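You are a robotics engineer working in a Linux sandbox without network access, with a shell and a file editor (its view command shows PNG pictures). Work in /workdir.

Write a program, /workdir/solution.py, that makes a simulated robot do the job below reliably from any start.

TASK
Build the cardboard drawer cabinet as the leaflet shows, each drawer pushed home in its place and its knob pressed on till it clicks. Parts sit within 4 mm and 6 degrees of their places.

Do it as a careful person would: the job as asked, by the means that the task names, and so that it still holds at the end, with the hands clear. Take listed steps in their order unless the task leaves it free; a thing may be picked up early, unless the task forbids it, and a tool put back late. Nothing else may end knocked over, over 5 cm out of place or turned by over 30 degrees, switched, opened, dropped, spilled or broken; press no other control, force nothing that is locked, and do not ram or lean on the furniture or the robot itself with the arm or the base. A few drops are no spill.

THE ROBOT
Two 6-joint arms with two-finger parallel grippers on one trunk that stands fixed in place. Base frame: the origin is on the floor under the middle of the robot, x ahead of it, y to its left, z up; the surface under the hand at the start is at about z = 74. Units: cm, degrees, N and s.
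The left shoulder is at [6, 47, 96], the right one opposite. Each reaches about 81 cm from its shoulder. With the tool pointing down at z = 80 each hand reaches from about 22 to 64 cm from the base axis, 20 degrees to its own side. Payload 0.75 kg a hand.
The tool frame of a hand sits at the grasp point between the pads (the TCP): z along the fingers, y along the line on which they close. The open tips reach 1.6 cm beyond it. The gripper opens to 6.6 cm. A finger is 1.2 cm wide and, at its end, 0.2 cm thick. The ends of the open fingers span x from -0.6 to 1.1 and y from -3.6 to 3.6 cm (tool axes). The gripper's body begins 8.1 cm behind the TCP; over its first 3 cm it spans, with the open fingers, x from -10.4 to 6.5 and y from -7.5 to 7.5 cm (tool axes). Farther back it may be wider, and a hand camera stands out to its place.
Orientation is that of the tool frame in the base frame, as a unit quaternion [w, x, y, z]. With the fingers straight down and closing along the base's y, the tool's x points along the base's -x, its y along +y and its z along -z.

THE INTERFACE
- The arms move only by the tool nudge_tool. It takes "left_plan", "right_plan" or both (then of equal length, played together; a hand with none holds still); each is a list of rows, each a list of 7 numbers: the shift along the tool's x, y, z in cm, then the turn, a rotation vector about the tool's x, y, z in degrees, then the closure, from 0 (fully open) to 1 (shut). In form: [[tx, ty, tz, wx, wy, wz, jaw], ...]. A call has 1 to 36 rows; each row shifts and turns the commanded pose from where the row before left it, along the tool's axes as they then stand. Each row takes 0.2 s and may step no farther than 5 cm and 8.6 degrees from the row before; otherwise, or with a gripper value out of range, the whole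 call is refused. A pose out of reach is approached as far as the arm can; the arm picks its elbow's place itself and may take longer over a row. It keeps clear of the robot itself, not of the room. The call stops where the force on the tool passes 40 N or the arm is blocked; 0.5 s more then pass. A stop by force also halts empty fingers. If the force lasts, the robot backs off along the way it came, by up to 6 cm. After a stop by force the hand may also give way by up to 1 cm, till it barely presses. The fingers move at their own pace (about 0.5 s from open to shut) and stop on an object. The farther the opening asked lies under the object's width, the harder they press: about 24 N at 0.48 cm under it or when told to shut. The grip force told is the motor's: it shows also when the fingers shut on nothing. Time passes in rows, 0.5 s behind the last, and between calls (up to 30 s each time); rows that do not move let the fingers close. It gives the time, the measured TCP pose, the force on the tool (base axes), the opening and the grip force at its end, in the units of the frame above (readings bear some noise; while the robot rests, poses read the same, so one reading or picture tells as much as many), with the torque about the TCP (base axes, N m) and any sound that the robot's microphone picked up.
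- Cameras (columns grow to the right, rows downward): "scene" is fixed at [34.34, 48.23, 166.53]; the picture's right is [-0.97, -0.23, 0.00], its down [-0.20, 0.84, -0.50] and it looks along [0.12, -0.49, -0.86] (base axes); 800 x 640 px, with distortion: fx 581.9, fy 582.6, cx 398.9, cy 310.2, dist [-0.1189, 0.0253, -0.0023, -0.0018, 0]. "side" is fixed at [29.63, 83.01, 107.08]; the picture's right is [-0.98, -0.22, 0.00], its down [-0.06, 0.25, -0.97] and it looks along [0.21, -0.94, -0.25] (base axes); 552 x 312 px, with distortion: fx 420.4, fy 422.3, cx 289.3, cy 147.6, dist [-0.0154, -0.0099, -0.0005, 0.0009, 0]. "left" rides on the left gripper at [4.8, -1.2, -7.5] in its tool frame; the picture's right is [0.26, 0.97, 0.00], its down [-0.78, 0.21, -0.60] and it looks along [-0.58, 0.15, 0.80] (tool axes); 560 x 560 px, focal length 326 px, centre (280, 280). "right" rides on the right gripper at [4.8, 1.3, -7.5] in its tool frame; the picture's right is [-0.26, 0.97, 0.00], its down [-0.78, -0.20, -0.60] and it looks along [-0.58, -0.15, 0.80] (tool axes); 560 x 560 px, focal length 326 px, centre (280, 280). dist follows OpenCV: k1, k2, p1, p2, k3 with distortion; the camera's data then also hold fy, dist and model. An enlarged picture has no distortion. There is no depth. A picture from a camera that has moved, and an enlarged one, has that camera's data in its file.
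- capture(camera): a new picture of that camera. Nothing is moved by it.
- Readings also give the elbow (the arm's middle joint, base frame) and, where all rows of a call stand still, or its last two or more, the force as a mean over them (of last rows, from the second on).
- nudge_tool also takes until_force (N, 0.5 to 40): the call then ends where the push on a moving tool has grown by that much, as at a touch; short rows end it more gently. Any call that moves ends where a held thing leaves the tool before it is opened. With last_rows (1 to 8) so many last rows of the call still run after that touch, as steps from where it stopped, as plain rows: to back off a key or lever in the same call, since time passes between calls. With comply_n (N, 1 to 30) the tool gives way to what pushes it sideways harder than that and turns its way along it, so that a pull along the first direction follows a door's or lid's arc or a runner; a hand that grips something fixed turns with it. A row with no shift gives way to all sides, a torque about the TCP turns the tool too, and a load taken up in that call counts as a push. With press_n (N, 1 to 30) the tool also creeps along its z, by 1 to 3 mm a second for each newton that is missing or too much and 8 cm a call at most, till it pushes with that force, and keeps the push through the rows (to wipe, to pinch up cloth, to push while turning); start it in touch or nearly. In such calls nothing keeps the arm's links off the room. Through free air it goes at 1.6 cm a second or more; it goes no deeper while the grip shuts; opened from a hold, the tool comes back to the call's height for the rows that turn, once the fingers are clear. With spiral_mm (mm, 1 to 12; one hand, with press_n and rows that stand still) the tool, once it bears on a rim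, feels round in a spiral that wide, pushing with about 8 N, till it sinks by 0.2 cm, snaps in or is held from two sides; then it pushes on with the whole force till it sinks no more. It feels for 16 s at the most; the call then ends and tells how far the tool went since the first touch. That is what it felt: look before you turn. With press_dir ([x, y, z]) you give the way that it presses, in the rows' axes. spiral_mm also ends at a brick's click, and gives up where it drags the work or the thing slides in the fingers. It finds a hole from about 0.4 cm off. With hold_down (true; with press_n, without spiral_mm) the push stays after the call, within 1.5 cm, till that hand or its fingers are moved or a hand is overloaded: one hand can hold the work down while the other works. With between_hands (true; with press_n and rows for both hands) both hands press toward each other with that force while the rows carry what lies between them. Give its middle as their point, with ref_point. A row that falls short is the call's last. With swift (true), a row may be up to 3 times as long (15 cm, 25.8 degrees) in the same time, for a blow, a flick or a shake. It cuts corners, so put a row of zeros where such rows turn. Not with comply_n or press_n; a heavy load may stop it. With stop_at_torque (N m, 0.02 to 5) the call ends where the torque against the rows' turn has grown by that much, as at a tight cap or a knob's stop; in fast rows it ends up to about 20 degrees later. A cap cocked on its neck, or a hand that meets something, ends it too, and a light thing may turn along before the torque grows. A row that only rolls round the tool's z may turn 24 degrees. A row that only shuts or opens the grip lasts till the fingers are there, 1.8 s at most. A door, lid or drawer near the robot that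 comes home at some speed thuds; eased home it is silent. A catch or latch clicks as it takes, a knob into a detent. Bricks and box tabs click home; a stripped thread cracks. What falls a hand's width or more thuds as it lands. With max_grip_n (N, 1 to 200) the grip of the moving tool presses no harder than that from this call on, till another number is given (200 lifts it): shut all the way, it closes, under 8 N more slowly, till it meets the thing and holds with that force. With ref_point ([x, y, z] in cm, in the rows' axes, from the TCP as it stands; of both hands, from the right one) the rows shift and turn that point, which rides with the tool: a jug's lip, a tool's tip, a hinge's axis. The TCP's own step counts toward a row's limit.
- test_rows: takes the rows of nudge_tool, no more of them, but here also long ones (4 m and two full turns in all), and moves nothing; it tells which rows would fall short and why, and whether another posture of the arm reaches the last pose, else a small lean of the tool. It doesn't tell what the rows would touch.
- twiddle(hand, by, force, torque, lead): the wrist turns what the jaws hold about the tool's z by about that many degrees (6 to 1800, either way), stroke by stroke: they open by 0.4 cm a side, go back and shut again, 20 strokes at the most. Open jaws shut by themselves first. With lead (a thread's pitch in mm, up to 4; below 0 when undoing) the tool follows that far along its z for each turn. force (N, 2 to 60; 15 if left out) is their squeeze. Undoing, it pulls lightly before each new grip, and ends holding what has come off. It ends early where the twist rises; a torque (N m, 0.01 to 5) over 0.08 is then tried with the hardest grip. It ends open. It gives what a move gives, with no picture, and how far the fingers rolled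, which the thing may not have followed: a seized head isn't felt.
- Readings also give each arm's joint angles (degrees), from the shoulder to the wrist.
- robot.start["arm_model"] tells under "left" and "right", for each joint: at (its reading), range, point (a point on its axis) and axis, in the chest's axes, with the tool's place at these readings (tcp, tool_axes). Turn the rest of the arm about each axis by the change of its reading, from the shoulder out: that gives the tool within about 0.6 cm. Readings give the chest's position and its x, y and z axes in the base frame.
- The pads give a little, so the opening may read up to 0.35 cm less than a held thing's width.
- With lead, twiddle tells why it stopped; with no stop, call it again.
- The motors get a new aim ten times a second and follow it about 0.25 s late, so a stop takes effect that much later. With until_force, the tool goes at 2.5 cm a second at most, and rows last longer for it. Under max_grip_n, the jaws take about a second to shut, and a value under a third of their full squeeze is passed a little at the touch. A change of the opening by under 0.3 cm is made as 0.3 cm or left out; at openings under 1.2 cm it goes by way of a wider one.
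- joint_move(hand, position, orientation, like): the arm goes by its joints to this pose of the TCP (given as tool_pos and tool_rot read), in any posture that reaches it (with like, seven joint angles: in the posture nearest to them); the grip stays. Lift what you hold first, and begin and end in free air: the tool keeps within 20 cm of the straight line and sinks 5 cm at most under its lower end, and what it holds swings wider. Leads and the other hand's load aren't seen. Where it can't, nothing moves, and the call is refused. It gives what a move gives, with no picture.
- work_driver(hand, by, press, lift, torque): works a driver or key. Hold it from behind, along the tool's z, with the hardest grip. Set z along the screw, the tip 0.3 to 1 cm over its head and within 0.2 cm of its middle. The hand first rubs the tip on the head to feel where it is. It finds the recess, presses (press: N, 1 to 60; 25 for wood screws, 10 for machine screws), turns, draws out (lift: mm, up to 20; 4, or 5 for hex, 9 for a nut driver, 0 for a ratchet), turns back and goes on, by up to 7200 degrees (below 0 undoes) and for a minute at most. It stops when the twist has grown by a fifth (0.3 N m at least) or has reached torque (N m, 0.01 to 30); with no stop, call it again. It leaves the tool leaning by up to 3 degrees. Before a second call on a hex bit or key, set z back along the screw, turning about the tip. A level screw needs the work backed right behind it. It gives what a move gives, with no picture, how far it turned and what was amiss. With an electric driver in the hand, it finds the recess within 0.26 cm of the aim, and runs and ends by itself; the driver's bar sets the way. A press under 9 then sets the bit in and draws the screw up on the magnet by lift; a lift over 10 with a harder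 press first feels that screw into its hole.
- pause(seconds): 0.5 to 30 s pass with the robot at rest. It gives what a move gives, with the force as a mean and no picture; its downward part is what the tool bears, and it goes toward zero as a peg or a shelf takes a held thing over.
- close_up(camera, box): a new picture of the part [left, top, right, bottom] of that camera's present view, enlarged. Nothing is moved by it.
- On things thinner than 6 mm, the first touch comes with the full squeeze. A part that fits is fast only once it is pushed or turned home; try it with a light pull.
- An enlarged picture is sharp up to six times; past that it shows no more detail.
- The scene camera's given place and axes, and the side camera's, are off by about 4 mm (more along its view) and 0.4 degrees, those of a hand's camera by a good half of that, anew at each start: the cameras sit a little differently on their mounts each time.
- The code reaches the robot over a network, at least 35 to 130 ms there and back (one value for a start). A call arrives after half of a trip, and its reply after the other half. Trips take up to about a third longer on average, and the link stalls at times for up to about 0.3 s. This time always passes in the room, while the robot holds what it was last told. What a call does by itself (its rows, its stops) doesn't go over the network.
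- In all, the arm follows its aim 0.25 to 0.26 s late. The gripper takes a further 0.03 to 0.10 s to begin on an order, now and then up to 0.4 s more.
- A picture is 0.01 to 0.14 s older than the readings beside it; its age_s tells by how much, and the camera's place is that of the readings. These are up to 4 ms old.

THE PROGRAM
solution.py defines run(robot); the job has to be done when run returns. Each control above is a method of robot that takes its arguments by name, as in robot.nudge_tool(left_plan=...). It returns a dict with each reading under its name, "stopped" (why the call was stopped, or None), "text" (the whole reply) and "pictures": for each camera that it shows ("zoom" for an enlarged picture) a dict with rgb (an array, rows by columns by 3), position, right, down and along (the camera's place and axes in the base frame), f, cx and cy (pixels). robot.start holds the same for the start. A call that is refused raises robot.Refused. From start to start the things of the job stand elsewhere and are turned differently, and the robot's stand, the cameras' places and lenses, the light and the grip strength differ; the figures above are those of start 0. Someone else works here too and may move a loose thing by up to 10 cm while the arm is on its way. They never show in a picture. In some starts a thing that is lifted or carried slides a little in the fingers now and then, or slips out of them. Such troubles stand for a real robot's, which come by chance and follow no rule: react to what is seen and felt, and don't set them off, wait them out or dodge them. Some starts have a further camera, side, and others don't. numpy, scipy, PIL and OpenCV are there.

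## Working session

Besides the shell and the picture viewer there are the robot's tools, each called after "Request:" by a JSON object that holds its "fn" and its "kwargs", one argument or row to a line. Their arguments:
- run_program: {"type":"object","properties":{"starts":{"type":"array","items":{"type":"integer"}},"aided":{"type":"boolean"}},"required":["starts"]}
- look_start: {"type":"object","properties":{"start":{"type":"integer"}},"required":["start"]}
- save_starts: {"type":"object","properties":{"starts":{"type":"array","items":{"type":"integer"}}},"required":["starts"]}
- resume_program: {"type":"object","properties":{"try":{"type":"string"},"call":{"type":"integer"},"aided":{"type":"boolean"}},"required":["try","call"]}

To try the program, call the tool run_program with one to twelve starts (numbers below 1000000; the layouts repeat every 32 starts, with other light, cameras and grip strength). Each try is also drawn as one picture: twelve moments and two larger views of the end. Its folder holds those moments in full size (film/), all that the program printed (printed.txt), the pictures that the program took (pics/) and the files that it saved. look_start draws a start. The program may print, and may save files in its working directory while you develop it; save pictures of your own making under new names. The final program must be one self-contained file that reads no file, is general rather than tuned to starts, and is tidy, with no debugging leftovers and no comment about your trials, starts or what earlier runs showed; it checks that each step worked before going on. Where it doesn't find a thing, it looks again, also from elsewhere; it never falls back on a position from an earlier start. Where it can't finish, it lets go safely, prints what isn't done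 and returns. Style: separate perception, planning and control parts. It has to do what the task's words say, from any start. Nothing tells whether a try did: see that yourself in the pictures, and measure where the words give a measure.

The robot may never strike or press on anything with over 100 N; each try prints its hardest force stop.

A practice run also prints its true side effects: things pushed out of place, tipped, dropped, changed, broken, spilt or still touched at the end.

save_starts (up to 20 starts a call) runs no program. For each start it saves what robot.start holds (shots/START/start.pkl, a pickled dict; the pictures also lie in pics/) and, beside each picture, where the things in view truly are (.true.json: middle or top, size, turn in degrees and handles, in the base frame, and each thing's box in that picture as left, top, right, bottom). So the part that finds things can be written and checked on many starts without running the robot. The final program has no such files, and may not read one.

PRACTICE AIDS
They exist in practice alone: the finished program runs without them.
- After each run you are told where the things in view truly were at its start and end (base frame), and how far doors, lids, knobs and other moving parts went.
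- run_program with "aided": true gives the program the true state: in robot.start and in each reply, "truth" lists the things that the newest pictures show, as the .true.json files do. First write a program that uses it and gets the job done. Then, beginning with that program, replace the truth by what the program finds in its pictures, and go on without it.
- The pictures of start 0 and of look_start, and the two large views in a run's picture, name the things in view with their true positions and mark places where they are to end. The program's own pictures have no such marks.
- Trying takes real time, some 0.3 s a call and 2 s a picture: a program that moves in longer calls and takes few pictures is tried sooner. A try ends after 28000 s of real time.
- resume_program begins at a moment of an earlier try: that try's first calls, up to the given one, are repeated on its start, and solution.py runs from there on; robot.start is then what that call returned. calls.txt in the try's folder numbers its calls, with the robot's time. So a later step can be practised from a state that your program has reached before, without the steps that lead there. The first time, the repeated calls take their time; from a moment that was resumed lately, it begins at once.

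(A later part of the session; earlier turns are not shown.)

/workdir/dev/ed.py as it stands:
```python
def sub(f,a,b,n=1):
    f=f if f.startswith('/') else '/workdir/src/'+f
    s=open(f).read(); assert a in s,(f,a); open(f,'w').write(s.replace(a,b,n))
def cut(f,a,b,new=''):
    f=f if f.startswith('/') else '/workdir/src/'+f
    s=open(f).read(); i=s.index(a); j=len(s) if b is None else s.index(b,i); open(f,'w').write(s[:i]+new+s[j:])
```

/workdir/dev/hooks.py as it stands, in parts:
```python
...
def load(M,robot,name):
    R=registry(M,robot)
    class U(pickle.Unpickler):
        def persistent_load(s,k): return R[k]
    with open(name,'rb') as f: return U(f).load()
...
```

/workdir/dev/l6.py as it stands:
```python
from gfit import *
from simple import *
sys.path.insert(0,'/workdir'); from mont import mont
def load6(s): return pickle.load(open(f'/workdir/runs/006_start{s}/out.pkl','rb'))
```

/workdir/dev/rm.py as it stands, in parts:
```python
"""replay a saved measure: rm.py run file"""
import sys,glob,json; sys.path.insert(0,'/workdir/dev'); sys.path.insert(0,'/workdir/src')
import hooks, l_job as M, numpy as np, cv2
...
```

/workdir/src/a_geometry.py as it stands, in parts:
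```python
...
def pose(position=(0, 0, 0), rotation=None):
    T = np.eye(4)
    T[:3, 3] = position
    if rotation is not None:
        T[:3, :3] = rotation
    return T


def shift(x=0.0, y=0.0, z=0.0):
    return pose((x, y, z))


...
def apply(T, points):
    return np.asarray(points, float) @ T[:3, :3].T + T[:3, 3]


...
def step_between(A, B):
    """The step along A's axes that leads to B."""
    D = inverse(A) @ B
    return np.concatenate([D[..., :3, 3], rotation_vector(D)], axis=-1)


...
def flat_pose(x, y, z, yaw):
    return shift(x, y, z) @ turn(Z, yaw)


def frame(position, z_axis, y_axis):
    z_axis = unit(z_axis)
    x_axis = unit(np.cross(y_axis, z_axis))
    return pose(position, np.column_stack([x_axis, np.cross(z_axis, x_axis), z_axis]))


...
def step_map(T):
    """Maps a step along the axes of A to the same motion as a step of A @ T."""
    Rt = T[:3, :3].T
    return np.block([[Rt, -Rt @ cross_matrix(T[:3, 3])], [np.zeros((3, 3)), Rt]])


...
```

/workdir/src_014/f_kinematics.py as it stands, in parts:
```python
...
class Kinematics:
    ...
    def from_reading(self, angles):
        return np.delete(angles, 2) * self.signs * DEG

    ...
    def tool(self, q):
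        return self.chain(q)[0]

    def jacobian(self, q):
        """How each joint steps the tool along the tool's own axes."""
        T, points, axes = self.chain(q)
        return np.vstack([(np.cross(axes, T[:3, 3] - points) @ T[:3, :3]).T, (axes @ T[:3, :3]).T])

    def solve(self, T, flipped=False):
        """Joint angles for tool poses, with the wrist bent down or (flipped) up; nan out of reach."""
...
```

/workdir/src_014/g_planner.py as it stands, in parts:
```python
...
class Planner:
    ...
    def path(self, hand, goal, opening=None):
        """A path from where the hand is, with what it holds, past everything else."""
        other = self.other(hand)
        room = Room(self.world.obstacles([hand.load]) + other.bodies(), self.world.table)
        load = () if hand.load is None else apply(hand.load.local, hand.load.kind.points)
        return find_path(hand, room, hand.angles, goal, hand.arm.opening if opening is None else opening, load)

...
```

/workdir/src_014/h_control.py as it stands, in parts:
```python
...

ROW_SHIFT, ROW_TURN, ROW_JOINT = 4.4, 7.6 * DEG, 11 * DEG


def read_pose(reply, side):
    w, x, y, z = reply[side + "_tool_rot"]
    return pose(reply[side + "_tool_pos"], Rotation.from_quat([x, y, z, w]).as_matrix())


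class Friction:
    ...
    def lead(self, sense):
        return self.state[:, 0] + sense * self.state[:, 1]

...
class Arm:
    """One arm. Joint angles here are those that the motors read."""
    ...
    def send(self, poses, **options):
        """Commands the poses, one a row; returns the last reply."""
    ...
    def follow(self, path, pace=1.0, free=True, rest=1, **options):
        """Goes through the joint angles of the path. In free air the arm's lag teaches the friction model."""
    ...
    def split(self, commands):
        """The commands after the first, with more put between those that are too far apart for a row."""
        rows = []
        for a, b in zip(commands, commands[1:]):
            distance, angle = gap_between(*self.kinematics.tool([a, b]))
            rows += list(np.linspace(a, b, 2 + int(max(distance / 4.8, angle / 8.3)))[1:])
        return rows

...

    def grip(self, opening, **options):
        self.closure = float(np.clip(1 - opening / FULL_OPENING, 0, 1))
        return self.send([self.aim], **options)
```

```bash
cd /workdir; sed -n 100,124p runs/014_start5/settle.txt | sed 's/  */ /g; s/\[ /[/g; s/ \]/]/g; s/0\././g; s/err0//; s/sense/s/; s/1\. /1 /g' | cut -c1-170
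```

```text
434 left  [.08 .21 -.43 .08 -.04 -.22] err [-.3 .17 -.35 .16 .08 -.32] cmd [-.2 -1.3 .46 -.18 -.38 -.21] s [-1 -1 1 -1 -1 -1.]
438 left  [.01 -.04 .43 -.17 -.13 -.02] err [.09 -.05 .41 .34 -.01 .12] cmd [.26 .31 -.26 .17 .13 .3] s [1 1 -1 1 1 1.]
439 left  [.09 -.05 .41 .34 -.01 .12] err [-.04 .21 -.77 -.13 .55 .34] cmd [-.07 .41 -.61 -.28 .13 .36] s [-1 1 -1 -1 1 1.]
440 left  [-.04 .21 -.77 -.13 .55 .34] err [-.02 -.09 .41 .4 -.37 -.65] cmd [.21 -1.46 .53 -.01 -.55 -.1] s [1 -1 1 1 -1 -1.]
443 left  [-.31 .64 -.89 .55 .5 -.47] err [-.08 -.01 .14 .41 -.06 -.45] cmd [.23 -1.4 .25 -.4 -.29 .4] s [1 -1 1 -1 -1 1.]
459 left  [-.13 .03 .13 .05 -.05 -.19] err [-.04 .07 .1 -.11 -.11 .07] cmd [.2 .4 -.51 .76 -.09 -.33] s [1 1 -1 -1 -1 1.]
460 left  [-.04 .07 .1 -.11 -.11 .07] err [-.02 -.26 .12 -.09 -.32 .2] cmd [.19 -1.38 -.61 .7 -.12 -.23] s [1 -1 -1 -1 -1 1.]
461 left  [-.02 -.26 .12 -.09 -.32 .2] err [.01 -.15 -.09 -.06 .18 .08] cmd [.2 .35 -.72 .7 .55 -.16] s [1 1 -1 -1 1 1.]
462 left  [.01 -.15 -.09 -.06 .18 .08] err [-.01 -.14 .31 -.08 -.21 .1] cmd [.22 .44 .09 .72 .08 -.22] s [1 1 1 -1 -1 1.]
472 right  [-.06 .08 -.36 .03 .26 .11] err [-.02 .08 -.41 -.1 .06 .23] cmd [.09 -1.46 .46 .1 -.07 -.11] s [1 -1 1 1 -1 -1.]
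475 right  [-.06 .11 -.02 -.11 .07 -.29] err [-.02 -.43 .33 -.03 -.33 -.15] cmd [.18 -1.65 .68 .25 -.05 -.32] s [1 -1 1 1 -1 -1.]
476 right  [-.02 -.43 .33 -.03 -.33 -.15] err [-.02 -.06 .13 .12 .13 -.43] cmd [.17 .24 -.18 .23 .43 -.26] s [1 1 -1 1 1 -1.]
493 right  [.02 -.06 .13 -.01 .1 .03] err [-.05 .2 -.19 .08 .06 -.17] cmd [-.16 .25 -.4 .13 -.17 -.23] s [-1 1 -1 -1 -1 1.]
494 right  [-.05 .2 -.19 .08 .06 -.17] err [. .19 -.19 -.03 .05 .04] cmd [.15 -1.38 .4 .09 -.2 -.31] s [1 -1 1 -1 -1 1.]
495 right  [. .19 -.19 -.03 .05 .04] err [.02 .15 -.17 -.07 .2 .05] cmd [.15 -1.63 .57 .08 -.22 -.21] s [1 -1 1 -1 -1 1.]
510 right  [-.23 .44 -.88 .13 .43 -.24] err [.16 .08 .37 -.06 -.25 -.3] cmd [.42 -2.26 1.5 1.2 -.71 -.99] s [1 -1 1 -1 -1 1.]
511 right  [.16 .08 .37 -.06 -.25 -.3] err [.09 .01 -.06 -.55 .58 .23] cmd [.01 -2.34 .73 1.13 -.03 -1.01] s [-1 -1 -1 -1 1 1.]
512 right  [.09 .01 -.06 -.55 .58 .23] err [-.11 -.04 -.04 .19 .21 .34] cmd [-.07 -2.33 .72 1.84 -.6 -.78] s [-1 -1 -1 1 -1 1.]
515 right  [-.03 .25 -.27 .49 -.07 -.23] err [.03 .05 -.16 .06 -.03 -.63] cmd [.37 -2.65 1.64 .98 -.85 -1.19] s [1 -1 1 -1 1 1.]
537 left  [.13 -.28 -.63 -.39 .27 .09] err [.14 -.07 .35 -.39 -.06 .46] cmd [-.17 .64 .21 .39 -.11 .05] s [-1 1 1 1 -1 1.]
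540 left  [-.24 -.04 -.01 -.24 -.03 -.11] err [.04 .27 .03 .48 .05 -.04] cmd [.15 .74 -.05 1.02 -.05 -.31] s [1 1 1 1 -1 1.]
541 left  [.04 .27 .03 .48 .05 -.04] err [.04 .21 .13 -.13 -.02 .02] cmd [-.09 -.67 -.03 -.07 -.01 -.28] s [-1 -1 1 -1 -1 1.]
542 left  [.04 .21 .13 -.13 -.02 .02] err [.04 -.14 .08 -.05 -.06 -.03] cmd [-.17 -.95 -.78 .65 -.05 -.25] s [-1 -1 -1 1 -1 1.]
543 left  [.04 -.14 .08 -.05 -.06 -.03] err [-.13 -.08 -.12 .3 -.23 .02] cmd [-.23 .59 -.86 .64 -.07 -.28] s [-1 1 -1 1 -1 1.]
560 left  [.1 -.02 -.08 -.51 .01 .04] err [-.01 .03 -.02 -.09 -.19 .05] cmd [-.08 .42 .55 .17 -.1 .11] s [-1 1 1 1 -1 1.]
```

```bash
cd /workdir; ls runs | tr '\n' ' '; for r in 006 007 008 009; do ls -d runs/${r}_* | head -1 | xargs ls | tr '\n' ' '; echo; done; head -20 dev/a7.py; cat runs/014_start5/pics/012_left.json | head -c 600
```

```text
003_start0 004_start0 005_start0 005_start1 005_start12 005_start26 005_start35 005_start46 005_start6 005_start7 006_start0 006_start19 006_start23 006_start5 007_start0 007_start19 008_start0 008_start19 009_start0 009_start19 010_start0 010_start19 011_start0 011_start19 012_start0 012_start12 012_start14 012_start24 012_start3 012_start31 012_start5 012_start7 013_start0 013_start12 013_start14 013_start5 014_start0 014_start12 014_start14 014_start5 calls.txt film film.png out.pkl pics printed.txt solution.py 
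calls.txt film film.png out.pkl pics printed.txt solution.py 
calls.txt film film.png pics printed.txt solution.py 
calls.txt film film.png out.pkl pics printed.txt solution.py 
from l6 import *
o=pickle.load(open('/workdir/runs/007_start0/out.pkl','rb'))
ims=[]
for e in o:
    if e['tag']=='open':
        v=View(e['pic'],e['cam']); print(e['oR'],v.f, step_between(CAM['right'],inverse(e['R'])@v.given).round(3))
        im=np.ascontiguousarray((255*(v.rgb[:,:,::-1]/255.)**.45).astype(np.uint8))
        ims.append(im)
mont([ims[i] for i in (0,1,2,4)],'/workdir/v/a.png',2,840)
{"position": [36.64, -4.27, 95.22], "right": [-0.2822, 0.7919, -0.5417], "down": [0.5997, 0.5862, 0.5446], "along": [0.7488, -0.1712, -0.6403], "f": 326.3, "cx": 280.0, "cy": 280.0, "age_s": 0.018}
```

```bash
cd /workdir; cat > /tmp/e.py <<'E'
import sys; sys.path.insert(0,'/workdir/dev')
from ed import *
sub('h_control.py','ROW_SHIFT, ROW_TURN, ROW_JOINT = 4.4, 7.6 * DEG, 11 * DEG\n','ROW_SHIFT, ROW_TURN, ROW_JOINT = 4.4, 7.6 * DEG, 11 * DEG\nSTIFFNESS = np.array([43, 265, 227, 10, 37, 10.4]) * 100  # of the joints, in N cm a radian\n')
sub('h_control.py','    def grip(self, opening, **options):','''    def bear(self, q, torques):
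        """Commands the joints so far beyond q that they exert these torques if the arm is held there."""
        self.sense = np.clip(torques / 5, -1, 1)
        goal = q + self.friction.lead(self.sense) + torques / STIFFNESS
        commands, self.command = self.split(np.linspace(self.command, goal, 4)), goal
        return self.send(list(self.kinematics.tool(commands + commands[-1:])))

    def grip(self, opening, **options):''')
E
python /tmp/e.py; cat > solution.py <<'E'
import sys,pickle
sys.path.insert(0,'/workdir/dev'); sys.path.insert(0,'/workdir/src')
from h_control import *
np.set_printoptions(linewidth=200,suppress=True,precision=2)
def run(robot):
    out=[]; L,R=Arm(robot,'left'),Arm(robot,'right')
    def rec(tag,a,r): out.append((tag,a.side,a.command.copy(),a.q.copy(),{k:v for k,v in r.items() if k not in('pictures','truth')}))
    q=R.kinematics.solve(frame((48,-20,100),(0.7,0,-0.7),Y)); R.follow([q])
    for j,step in((5,1.0),(0,0.5)):
        for k in range(12):
            R.command=R.command+np.eye(6)[j]*step*DEG; rec('n%d'%j,R,R.send([R.kinematics.tool(R.command)]*2))
    for k in range(4): rec('rest',R,R.send([R.kinematics.tool(R.command)]*2))
    for j in(1,2,4):
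      for k in range(24):
        R.command=R.command+np.eye(6)[j]*(0.15 if k<12 else -.2)*DEG; rec('s%d'%j,R,R.send([R.kinematics.tool(R.command)]*2))
    R.follow([R.kinematics.solve(frame((44,-35,102),-Z,Y))])
    t=[t for t in robot.start['truth'] if 'plinth' in t['name']][0]; B=flat_pose(*t['centre'][:2],74,t['yaw']); p=apply(B,(-4.8,0,2))
    L.grip(0); T=frame(p,-Z,Y)@pose(-FINGERTIP)
    L.follow([L.kinematics.solve(shift(z=12)@T)]); L.follow([L.kinematics.solve(shift(z=z)@T) for z in(8,4,1.5)],.3)
    for z in(0.8,0.2,-.4,-1): rec('down',L,L.follow([L.kinematics.solve(shift(z=z)@T)],.1,False))
    q=L.q.copy(); J=(step_map(shift(*FINGERTIP))@L.kinematics.jacobian(q))[:3]; Rm=L.kinematics.tool(q)[:3,:3]
    for F in[(0,0,-5),(0,0,-12),(0,0,-20),(0,0,-28),None,None,(4,0,-28),(8,0,-28),(12,0,-28),(16,0,-28),(20,0,-28),(0,0,-28),(0,0,0)]:
        if F is None: rec('other',L,R.follow([R.q+0.03]))
        else: rec(str(F),L,L.bear(q,J.T@Rm.T@np.array(F)))
    L.follow([L.kinematics.solve(shift(z=12)@T)],.3)
    pickle.dump(out,open('out.pkl','wb'))
E
```

```text
(no output)
```

Request:
{"fn": "run_program", "kwargs": {
  "starts": [0],
  "aided": true
}}

```text
start 0: the program crashed; ended at 103 s after 103 calls; force stops 0; side effects: none; picture: runs/015_start0/film.png
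truly, at the start (base frame, cm): cabinet plinth middle [54.2, -1.8, 75.7], turned 26.0 degrees; cabinet wall middle [53.8, 36.9, 77.4], turned -90.0 degrees; cabinet wall middle [53.8, 33.0, 77.4], turned -90.0 degrees; cabinet wall middle [53.8, 29.1, 77.4], turned -90.0 degrees; cabinet wall middle [53.8, 25.2, 77.4], turned -90.0 degrees; cabinet wall middle [53.8, 21.3, 77.4], turned -90.0 degrees; cabinet wall middle [53.8, 17.4, 77.4], turned -90.0 degrees; cabinet wall middle [53.8, 13.5, 77.4], turned -90.0 degrees; cabinet back middle [63.8, 25.2, 80.5], turned -90.0 degrees; cabinet deck middle [64.1, -28.7, 75.8], turned 102.0 degrees; cabinet roof middle [40.7, 25.2, 76.3], turned -90.0 degrees; wide blue drawer middle [50.9, -39.8, 79.1], turned -88.0 degrees; wide green drawer middle [50.4, -27.8, 79.1], turned -88.0 degrees; narrow red drawer middle [42.6, -34.1, 79.1], turned -88.0 degrees; narrow yellow drawer middle [45.7, -50.2, 78.8], turned -170.0 degrees; narrow white drawer middle [42.3, -23.3, 79.1], turned -127.0 degrees
truly, at the end (base frame, cm): cabinet plinth middle [54.2, -1.8, 75.7], turned 26.0 degrees; cabinet wall middle [53.8, 36.9, 77.4], turned -90.0 degrees; cabinet wall middle [53.8, 33.0, 77.4], turned -90.0 degrees; cabinet wall middle [53.8, 29.1, 77.4], turned -90.0 degrees; cabinet wall middle [53.8, 25.2, 77.4], turned -90.0 degrees; cabinet wall middle [53.8, 21.3, 77.4], turned -90.0 degrees; cabinet wall middle [53.8, 17.4, 77.4], turned -90.0 degrees; cabinet wall middle [53.8, 13.5, 77.4], turned -90.0 degrees; cabinet back middle [63.8, 25.2, 80.5], turned -90.0 degrees; cabinet deck middle [64.1, -28.7, 75.8], turned 102.0 degrees; cabinet roof middle [40.7, 25.2, 76.3], turned -90.0 degrees; wide blue drawer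 middle [50.9, -39.8, 79.1], turned -88.0 degrees; wide green drawer middle [50.4, -27.8, 79.1], turned -88.0 degrees; narrow red drawer middle [42.6, -34.1, 79.1], turned -88.0 degrees; narrow yellow drawer middle [45.7, -50.2, 78.8], turned -170.0 degrees; narrow white drawer middle [42.3, -23.3, 79.1], turned -127.0 degrees
Traceback (most recent call last):
  File "solution.py", line 19, in run
    L.follow([L.kinematics.solve(shift(z=12)@T)]); L.follow([L.kinematics.solve(shift(z=z)@T) for z in(8,4,1.5)],.3)
    ~~~~~~~~^^^^^^^^^^^^^^^^^^^^^^^^^^^^^^^^^^^^^
  File "/workdir/src/h_control.py", line 100, in follow
    points = self.timed(np.array([before, *path]), 0.9 * pace)
  File "/workdir/src/h_control.py", line 84, in timed
    fine = [path[:1]] + [np.linspace(a, b, 2 + int(np.abs(b - a).max() / DEG))[1:] for a, b in zip(path, path[1:])]
                                               ~~~^^^^^^^^^^^^^^^^^^^^^^^^^^^
ValueError: cannot convert float NaN to integer
```

```bash
cd /workdir; sed -i 's/T=frame(p,-Z,Y)@pose(-FINGERTIP)/T=frame(p,(.3,-.35,-.85),(.75,.65,0))@pose(-FINGERTIP)/' solution.py; cat > /tmp/t.py <<'E'
import sys,pickle; sys.path.insert(0,'/workdir/src')
from h_control import *
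st=pickle.load(open('/workdir/shots/0/start.pkl','rb')); k=Kinematics('left',st)
T=frame((49.9,-3.9,76),(.3,-.35,-.85),(.75,.65,0))@pose(-FINGERTIP); print(k.solve(T)/DEG,k.solve(shift(z=12)@T)/DEG)
E
python /tmp/t.py
```

```text
[-4.91909077e+01  6.06291285e+01  4.96846168e+01 -1.50351791e-01
  4.12143760e+01  2.05458265e-02] [-4.91909077e+01  5.20202556e+01  4.30702493e+01 -1.18883215e-01
  5.64375754e+01 -2.68322845e-02]
```

Request:
{"fn": "run_program", "kwargs": {
  "starts": [0],
  "aided": true
}}

```text
start 0: the program ran to its end; ended at 138 s after 123 calls; force stops 0; side effects: none; picture: runs/016_start0/film.png
truly, at the start (base frame, cm): cabinet plinth middle [54.2, -1.8, 75.7], turned 26.0 degrees; cabinet wall middle [53.8, 36.9, 77.4], turned -90.0 degrees; cabinet wall middle [53.8, 33.0, 77.4], turned -90.0 degrees; cabinet wall middle [53.8, 29.1, 77.4], turned -90.0 degrees; cabinet wall middle [53.8, 25.2, 77.4], turned -90.0 degrees; cabinet wall middle [53.8, 21.3, 77.4], turned -90.0 degrees; cabinet wall middle [53.8, 17.4, 77.4], turned -90.0 degrees; cabinet wall middle [53.8, 13.5, 77.4], turned -90.0 degrees; cabinet back middle [63.8, 25.2, 80.5], turned -90.0 degrees; cabinet deck middle [64.1, -28.7, 75.8], turned 102.0 degrees; cabinet roof middle [40.7, 25.2, 76.3], turned -90.0 degrees; wide blue drawer middle [50.9, -39.8, 79.1], turned -88.0 degrees; wide green drawer middle [50.4, -27.8, 79.1], turned -88.0 degrees; narrow red drawer middle [42.6, -34.1, 79.1], turned -88.0 degrees; narrow yellow drawer middle [45.7, -50.2, 78.8], turned -170.0 degrees; narrow white drawer middle [42.3, -23.3, 79.1], turned -127.0 degrees
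truly, at the end (base frame, cm): cabinet plinth middle [55.4, -0.8, 75.7], turned 26.0 degrees; cabinet wall middle [53.8, 36.9, 77.4], turned -90.0 degrees; cabinet wall middle [53.8, 33.0, 77.4], turned -90.0 degrees; cabinet wall middle [53.8, 29.1, 77.4], turned -90.0 degrees; cabinet wall middle [53.8, 25.2, 77.4], turned -90.0 degrees; cabinet wall middle [53.8, 21.3, 77.4], turned -90.0 degrees; cabinet wall middle [53.8, 17.4, 77.4], turned -90.0 degrees; cabinet wall middle [53.8, 13.5, 77.4], turned -90.0 degrees; cabinet back middle [63.8, 25.2, 80.5], turned -90.0 degrees; cabinet deck middle [64.1, -28.7, 75.8], turned 102.0 degrees; cabinet roof middle [40.7, 25.2, 76.3], turned -90.0 degrees; wide blue drawer middle [50.9, -39.8, 79.1], turned -88.0 degrees; wide green drawer middle [50.4, -27.8, 79.1], turned -88.0 degrees; narrow red drawer middle [42.6, -34.1, 79.1], turned -88.0 degrees; narrow yellow drawer middle [45.7, -50.2, 78.8], turned -170.0 degrees; narrow white drawer middle [42.3, -23.3, 79.1], turned -127.0 degrees
```

```bash
cd /workdir; cat > /tmp/t.py <<'E'
import sys,pickle; sys.path.insert(0,'/workdir/src')
from h_control import *
np.set_printoptions(linewidth=200,suppress=True,precision=2)
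st=pickle.load(open('/workdir/shots/0/start.pkl','rb')); K={s:Kinematics(s,st) for s in('left','right')}
o=pickle.load(open('runs/016_start0/out.pkl','rb')); k=K['right']
print(o[0][4]['right_joint angles'],o[0][4]['right_tool_pos'],o[0][4]['right_tool_rot'],o[0][4]['right_elbow'])
q0=o[0][3]; c0=o[0][2]
for tag in('n5','n0','rest'):
    Q=np.array([e[3] for e in o if e[0]==tag])/DEG; Jr=np.array([k.from_reading(e[4]['right_joint angles']) for e in o if e[0]==tag])/DEG
    D=np.array([step_between(k.tool(k.from_reading(e[4]['right_joint angles'])),read_pose(e[4],'right')) for e in o if e[0]==tag]); D[:,3:]/=DEG
    print(tag,'refined sd',Q.std(0),'raw sd',Jr.std(0),'pose-fk mean',D.mean(0),'sd',D.std(0))
for j in(1,2,4):
    E=[e for e in o if e[0]=='s%d'%j]; c0=E[0][2][j]
    print(j,'cmd',np.array([e[2][j]-c0 for e in E])/DEG); print('  ref',np.array([e[3][j]-c0 for e in E])/DEG); print('  raw',np.array([k.from_reading(e[4]['right_joint angles'])[j]-c0 for e in E])/DEG)
for e in o:
    if e[1]=='left': r=e[4]; print(e[0],'tip',apply(read_pose(r,'left'),FINGERTIP),'F',r['left_ft_force'],'cmd-q',(e[2]-K['left'].from_reading(r['left_joint angles']))/DEG,r['stopped'] or '')
E
python /tmp/t.py
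```

```text
[44.2, 9.5, 0.0, 101.5, -46.1, 43.4, 72.2] [48.03, -20.01, 99.77] [0.384, 0.007, 0.923, 0.002] [13.8, -39.49, 124.62]
n5 refined sd [0.04 0.03 0.08 0.15 0.11 3.53] raw sd [0.05 0.05 0.09 0.14 0.13 3.55] pose-fk mean [-0.02 -0.04 -0.02 -0.02 -0.05  0.06] sd [0.04 0.03 0.02 0.06 0.06 0.05]
n0 refined sd [1.76 0.04 0.03 0.14 0.12 0.13] raw sd [1.76 0.05 0.   0.12 0.1  0.14] pose-fk mean [ 0.01 -0.01 -0.02 -0.05 -0.02  0.03] sd [0.03 0.02 0.02 0.06 0.06 0.06]
rest refined sd [0.01 0.01 0.02 0.01 0.03 0.01] raw sd [0.   0.   0.   0.   0.04 0.  ] pose-fk mean [-0.02  0.01 -0.03 -0.04 -0.06 -0.01] sd [0.01 0.02 0.   0.07 0.   0.02]
1 cmd [ 0.    0.15  0.3   0.45  0.6   0.75  0.9   1.05  1.2   1.35  1.5   1.65  1.45  1.25  1.05  0.85  0.65  0.45  0.25  0.05 -0.15 -0.35 -0.55 -0.75]
  ref [-0.08 -0.12 -0.1  -0.07  0.14  0.34  0.43  0.63  0.98  1.26  1.31  1.49  1.5   1.51  1.5   1.47  1.49  1.48  1.32  1.26  0.95  0.67  0.46  0.15]
  raw [-0.07 -0.07 -0.07  0.03  0.13  0.43  0.53  0.73  1.03  1.23  1.33  1.53  1.53  1.53  1.53  1.53  1.53  1.53  1.33  1.33  1.03  0.73  0.53  0.23]
2 cmd [ 0.    0.15  0.3   0.45  0.6   0.75  0.9   1.05  1.2   1.35  1.5   1.65  1.45  1.25  1.05  0.85  0.65  0.45  0.25  0.05 -0.15 -0.35 -0.55 -0.75]
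  ref [-0.12 -0.03  0.23  0.59  0.76  0.74  1.06  1.1   1.52  1.5   1.55  1.94  1.95  1.91  1.57  1.51  1.47  0.98  0.81  0.75  0.34  0.26  0.04 -0.04]
  raw [-0.18 -0.18  0.22  0.52  0.62  0.62  1.02  1.12  1.42  1.42  1.52  1.92  1.92  1.92  1.52  1.52  1.42  0.92  0.72  0.62  0.22  0.22  0.02 -0.08]
4 cmd [ 0.    0.15  0.3   0.45  0.6   0.75  0.9   1.05  1.2   1.35  1.5   1.65  1.45  1.25  1.05  0.85  0.65  0.45  0.25  0.05 -0.15 -0.35 -0.55 -0.75]
  ref [-0.04  0.    0.14  0.14  0.22  0.23  0.81  0.84  1.17  1.14  1.3   1.43  1.44  1.4   1.2   1.2   0.85  0.31  0.27 -0.08 -0.08 -0.08 -0.34 -0.34]
  raw [-0.01 -0.01  0.19  0.19  0.19  0.19  0.79  0.79  1.19  1.19  1.39  1.39  1.39  1.39  1.19  1.19  0.79  0.39  0.39 -0.01 -0.01 -0.01 -0.41 -0.41]
down tip [49.93 -3.96 77.02] F [-1.8, 1.0, 2.3] cmd-q [ 0.31  0.34  0.27 -0.37 -0.19  0.45] 
down tip [50.04 -4.11 76.89] F [-8.3, 8.8, 7.0] cmd-q [ 0.21  0.45  0.84  0.03 -0.58  0.15] 
down tip [50.25 -4.32 76.89] F [0.4, -0.2, 11.7] cmd-q [ 0.11  1.08  1.    0.23  0.05 -0.15] 
down tip [50.3  -4.4  76.89] F [-8.2, 9.7, 14.9] cmd-q [ 0.11  1.23  1.48  0.22 -0.72 -0.05] 
(0, 0, -5) tip [50.25 -4.36 76.91] F [1.7, -1.9, 8.5] cmd-q [ 0.12  0.72  1.8   0.31  0.27 -0.23] 
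(0, 0, -12) tip [50.11 -4.24 76.86] F [5.4, -6.0, 14.9] cmd-q [ 0.12  1.75  2.48  0.32  0.71 -0.43] 
(0, 0, -20) tip [49.98 -4.1  76.83] F [13.9, -16.7, 23.2] cmd-q [ 0.22  3.12  3.07  0.12  1.61 -0.13] 
(0, 0, -28) tip [49.82 -3.96 76.8 ] F [9.6, -12.3, 32.3] cmd-q [ 0.22  4.3   3.95  0.03  2.2  -0.13] 
other tip [49.81 -3.94 76.79] F [9.2, -11.9, 32.2] cmd-q [ 0.22  4.3   3.95  0.03  2.1  -0.03] 
other tip [49.8  -3.94 76.79] F [9.4, -11.6, 31.6] cmd-q [ 0.22  4.3   3.95  0.03  2.1  -0.03] 
(4, 0, -28) tip [49.77 -3.87 76.71] F [3.8, -14.8, 30.2] cmd-q [ 3.32  4.29  3.56  1.27  1.34 -0.02] 
(8, 0, -28) tip [49.9  -3.68 76.63] F [-11.2, -6.0, 30.6] cmd-q [6.26 4.18 3.27 1.95 0.58 0.29] 
(12, 0, -28) tip [50.39 -3.4  76.78] F [1.0, -1.4, 2.5] cmd-q [ 0.02 -0.03 -0.01 -0.04  0.04 -0.04] stopped in row 4 (left hand): the arm was blocked (hand on something outside); the commanded pose is now the measured one
(16, 0, -28) tip [53.9  -0.32 76.71] F [0.4, 0.1, 6.8] cmd-q [-0.04 -0.09  0.09  0.07 -0.   -0.12] stopped in row 7 (left hand): the arm was blocked (hand on something outside); the commanded pose is now the measured one
(20, 0, -28) tip [54.22 -0.17 76.72] F [-0.8, 1.2, 5.1] cmd-q [-0.02 -0.05  0.03 -0.07  0.01 -0.06] stopped in row 7 (left hand): the arm was blocked (hand on something outside); the commanded pose is now the measured one
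(0, 0, -28) tip [53.5  -0.24 76.74] F [8.9, 1.6, 30.9] cmd-q [-3.78  4.4   3.85 -1.97  1.6  -0.13] 
(0, 0, 0) tip [50.38 -4.21 77.  ] F [3.9, -5.9, -0.7] cmd-q [-0.08 -0.38  0.55  0.41 -0.32 -0.23] 
```

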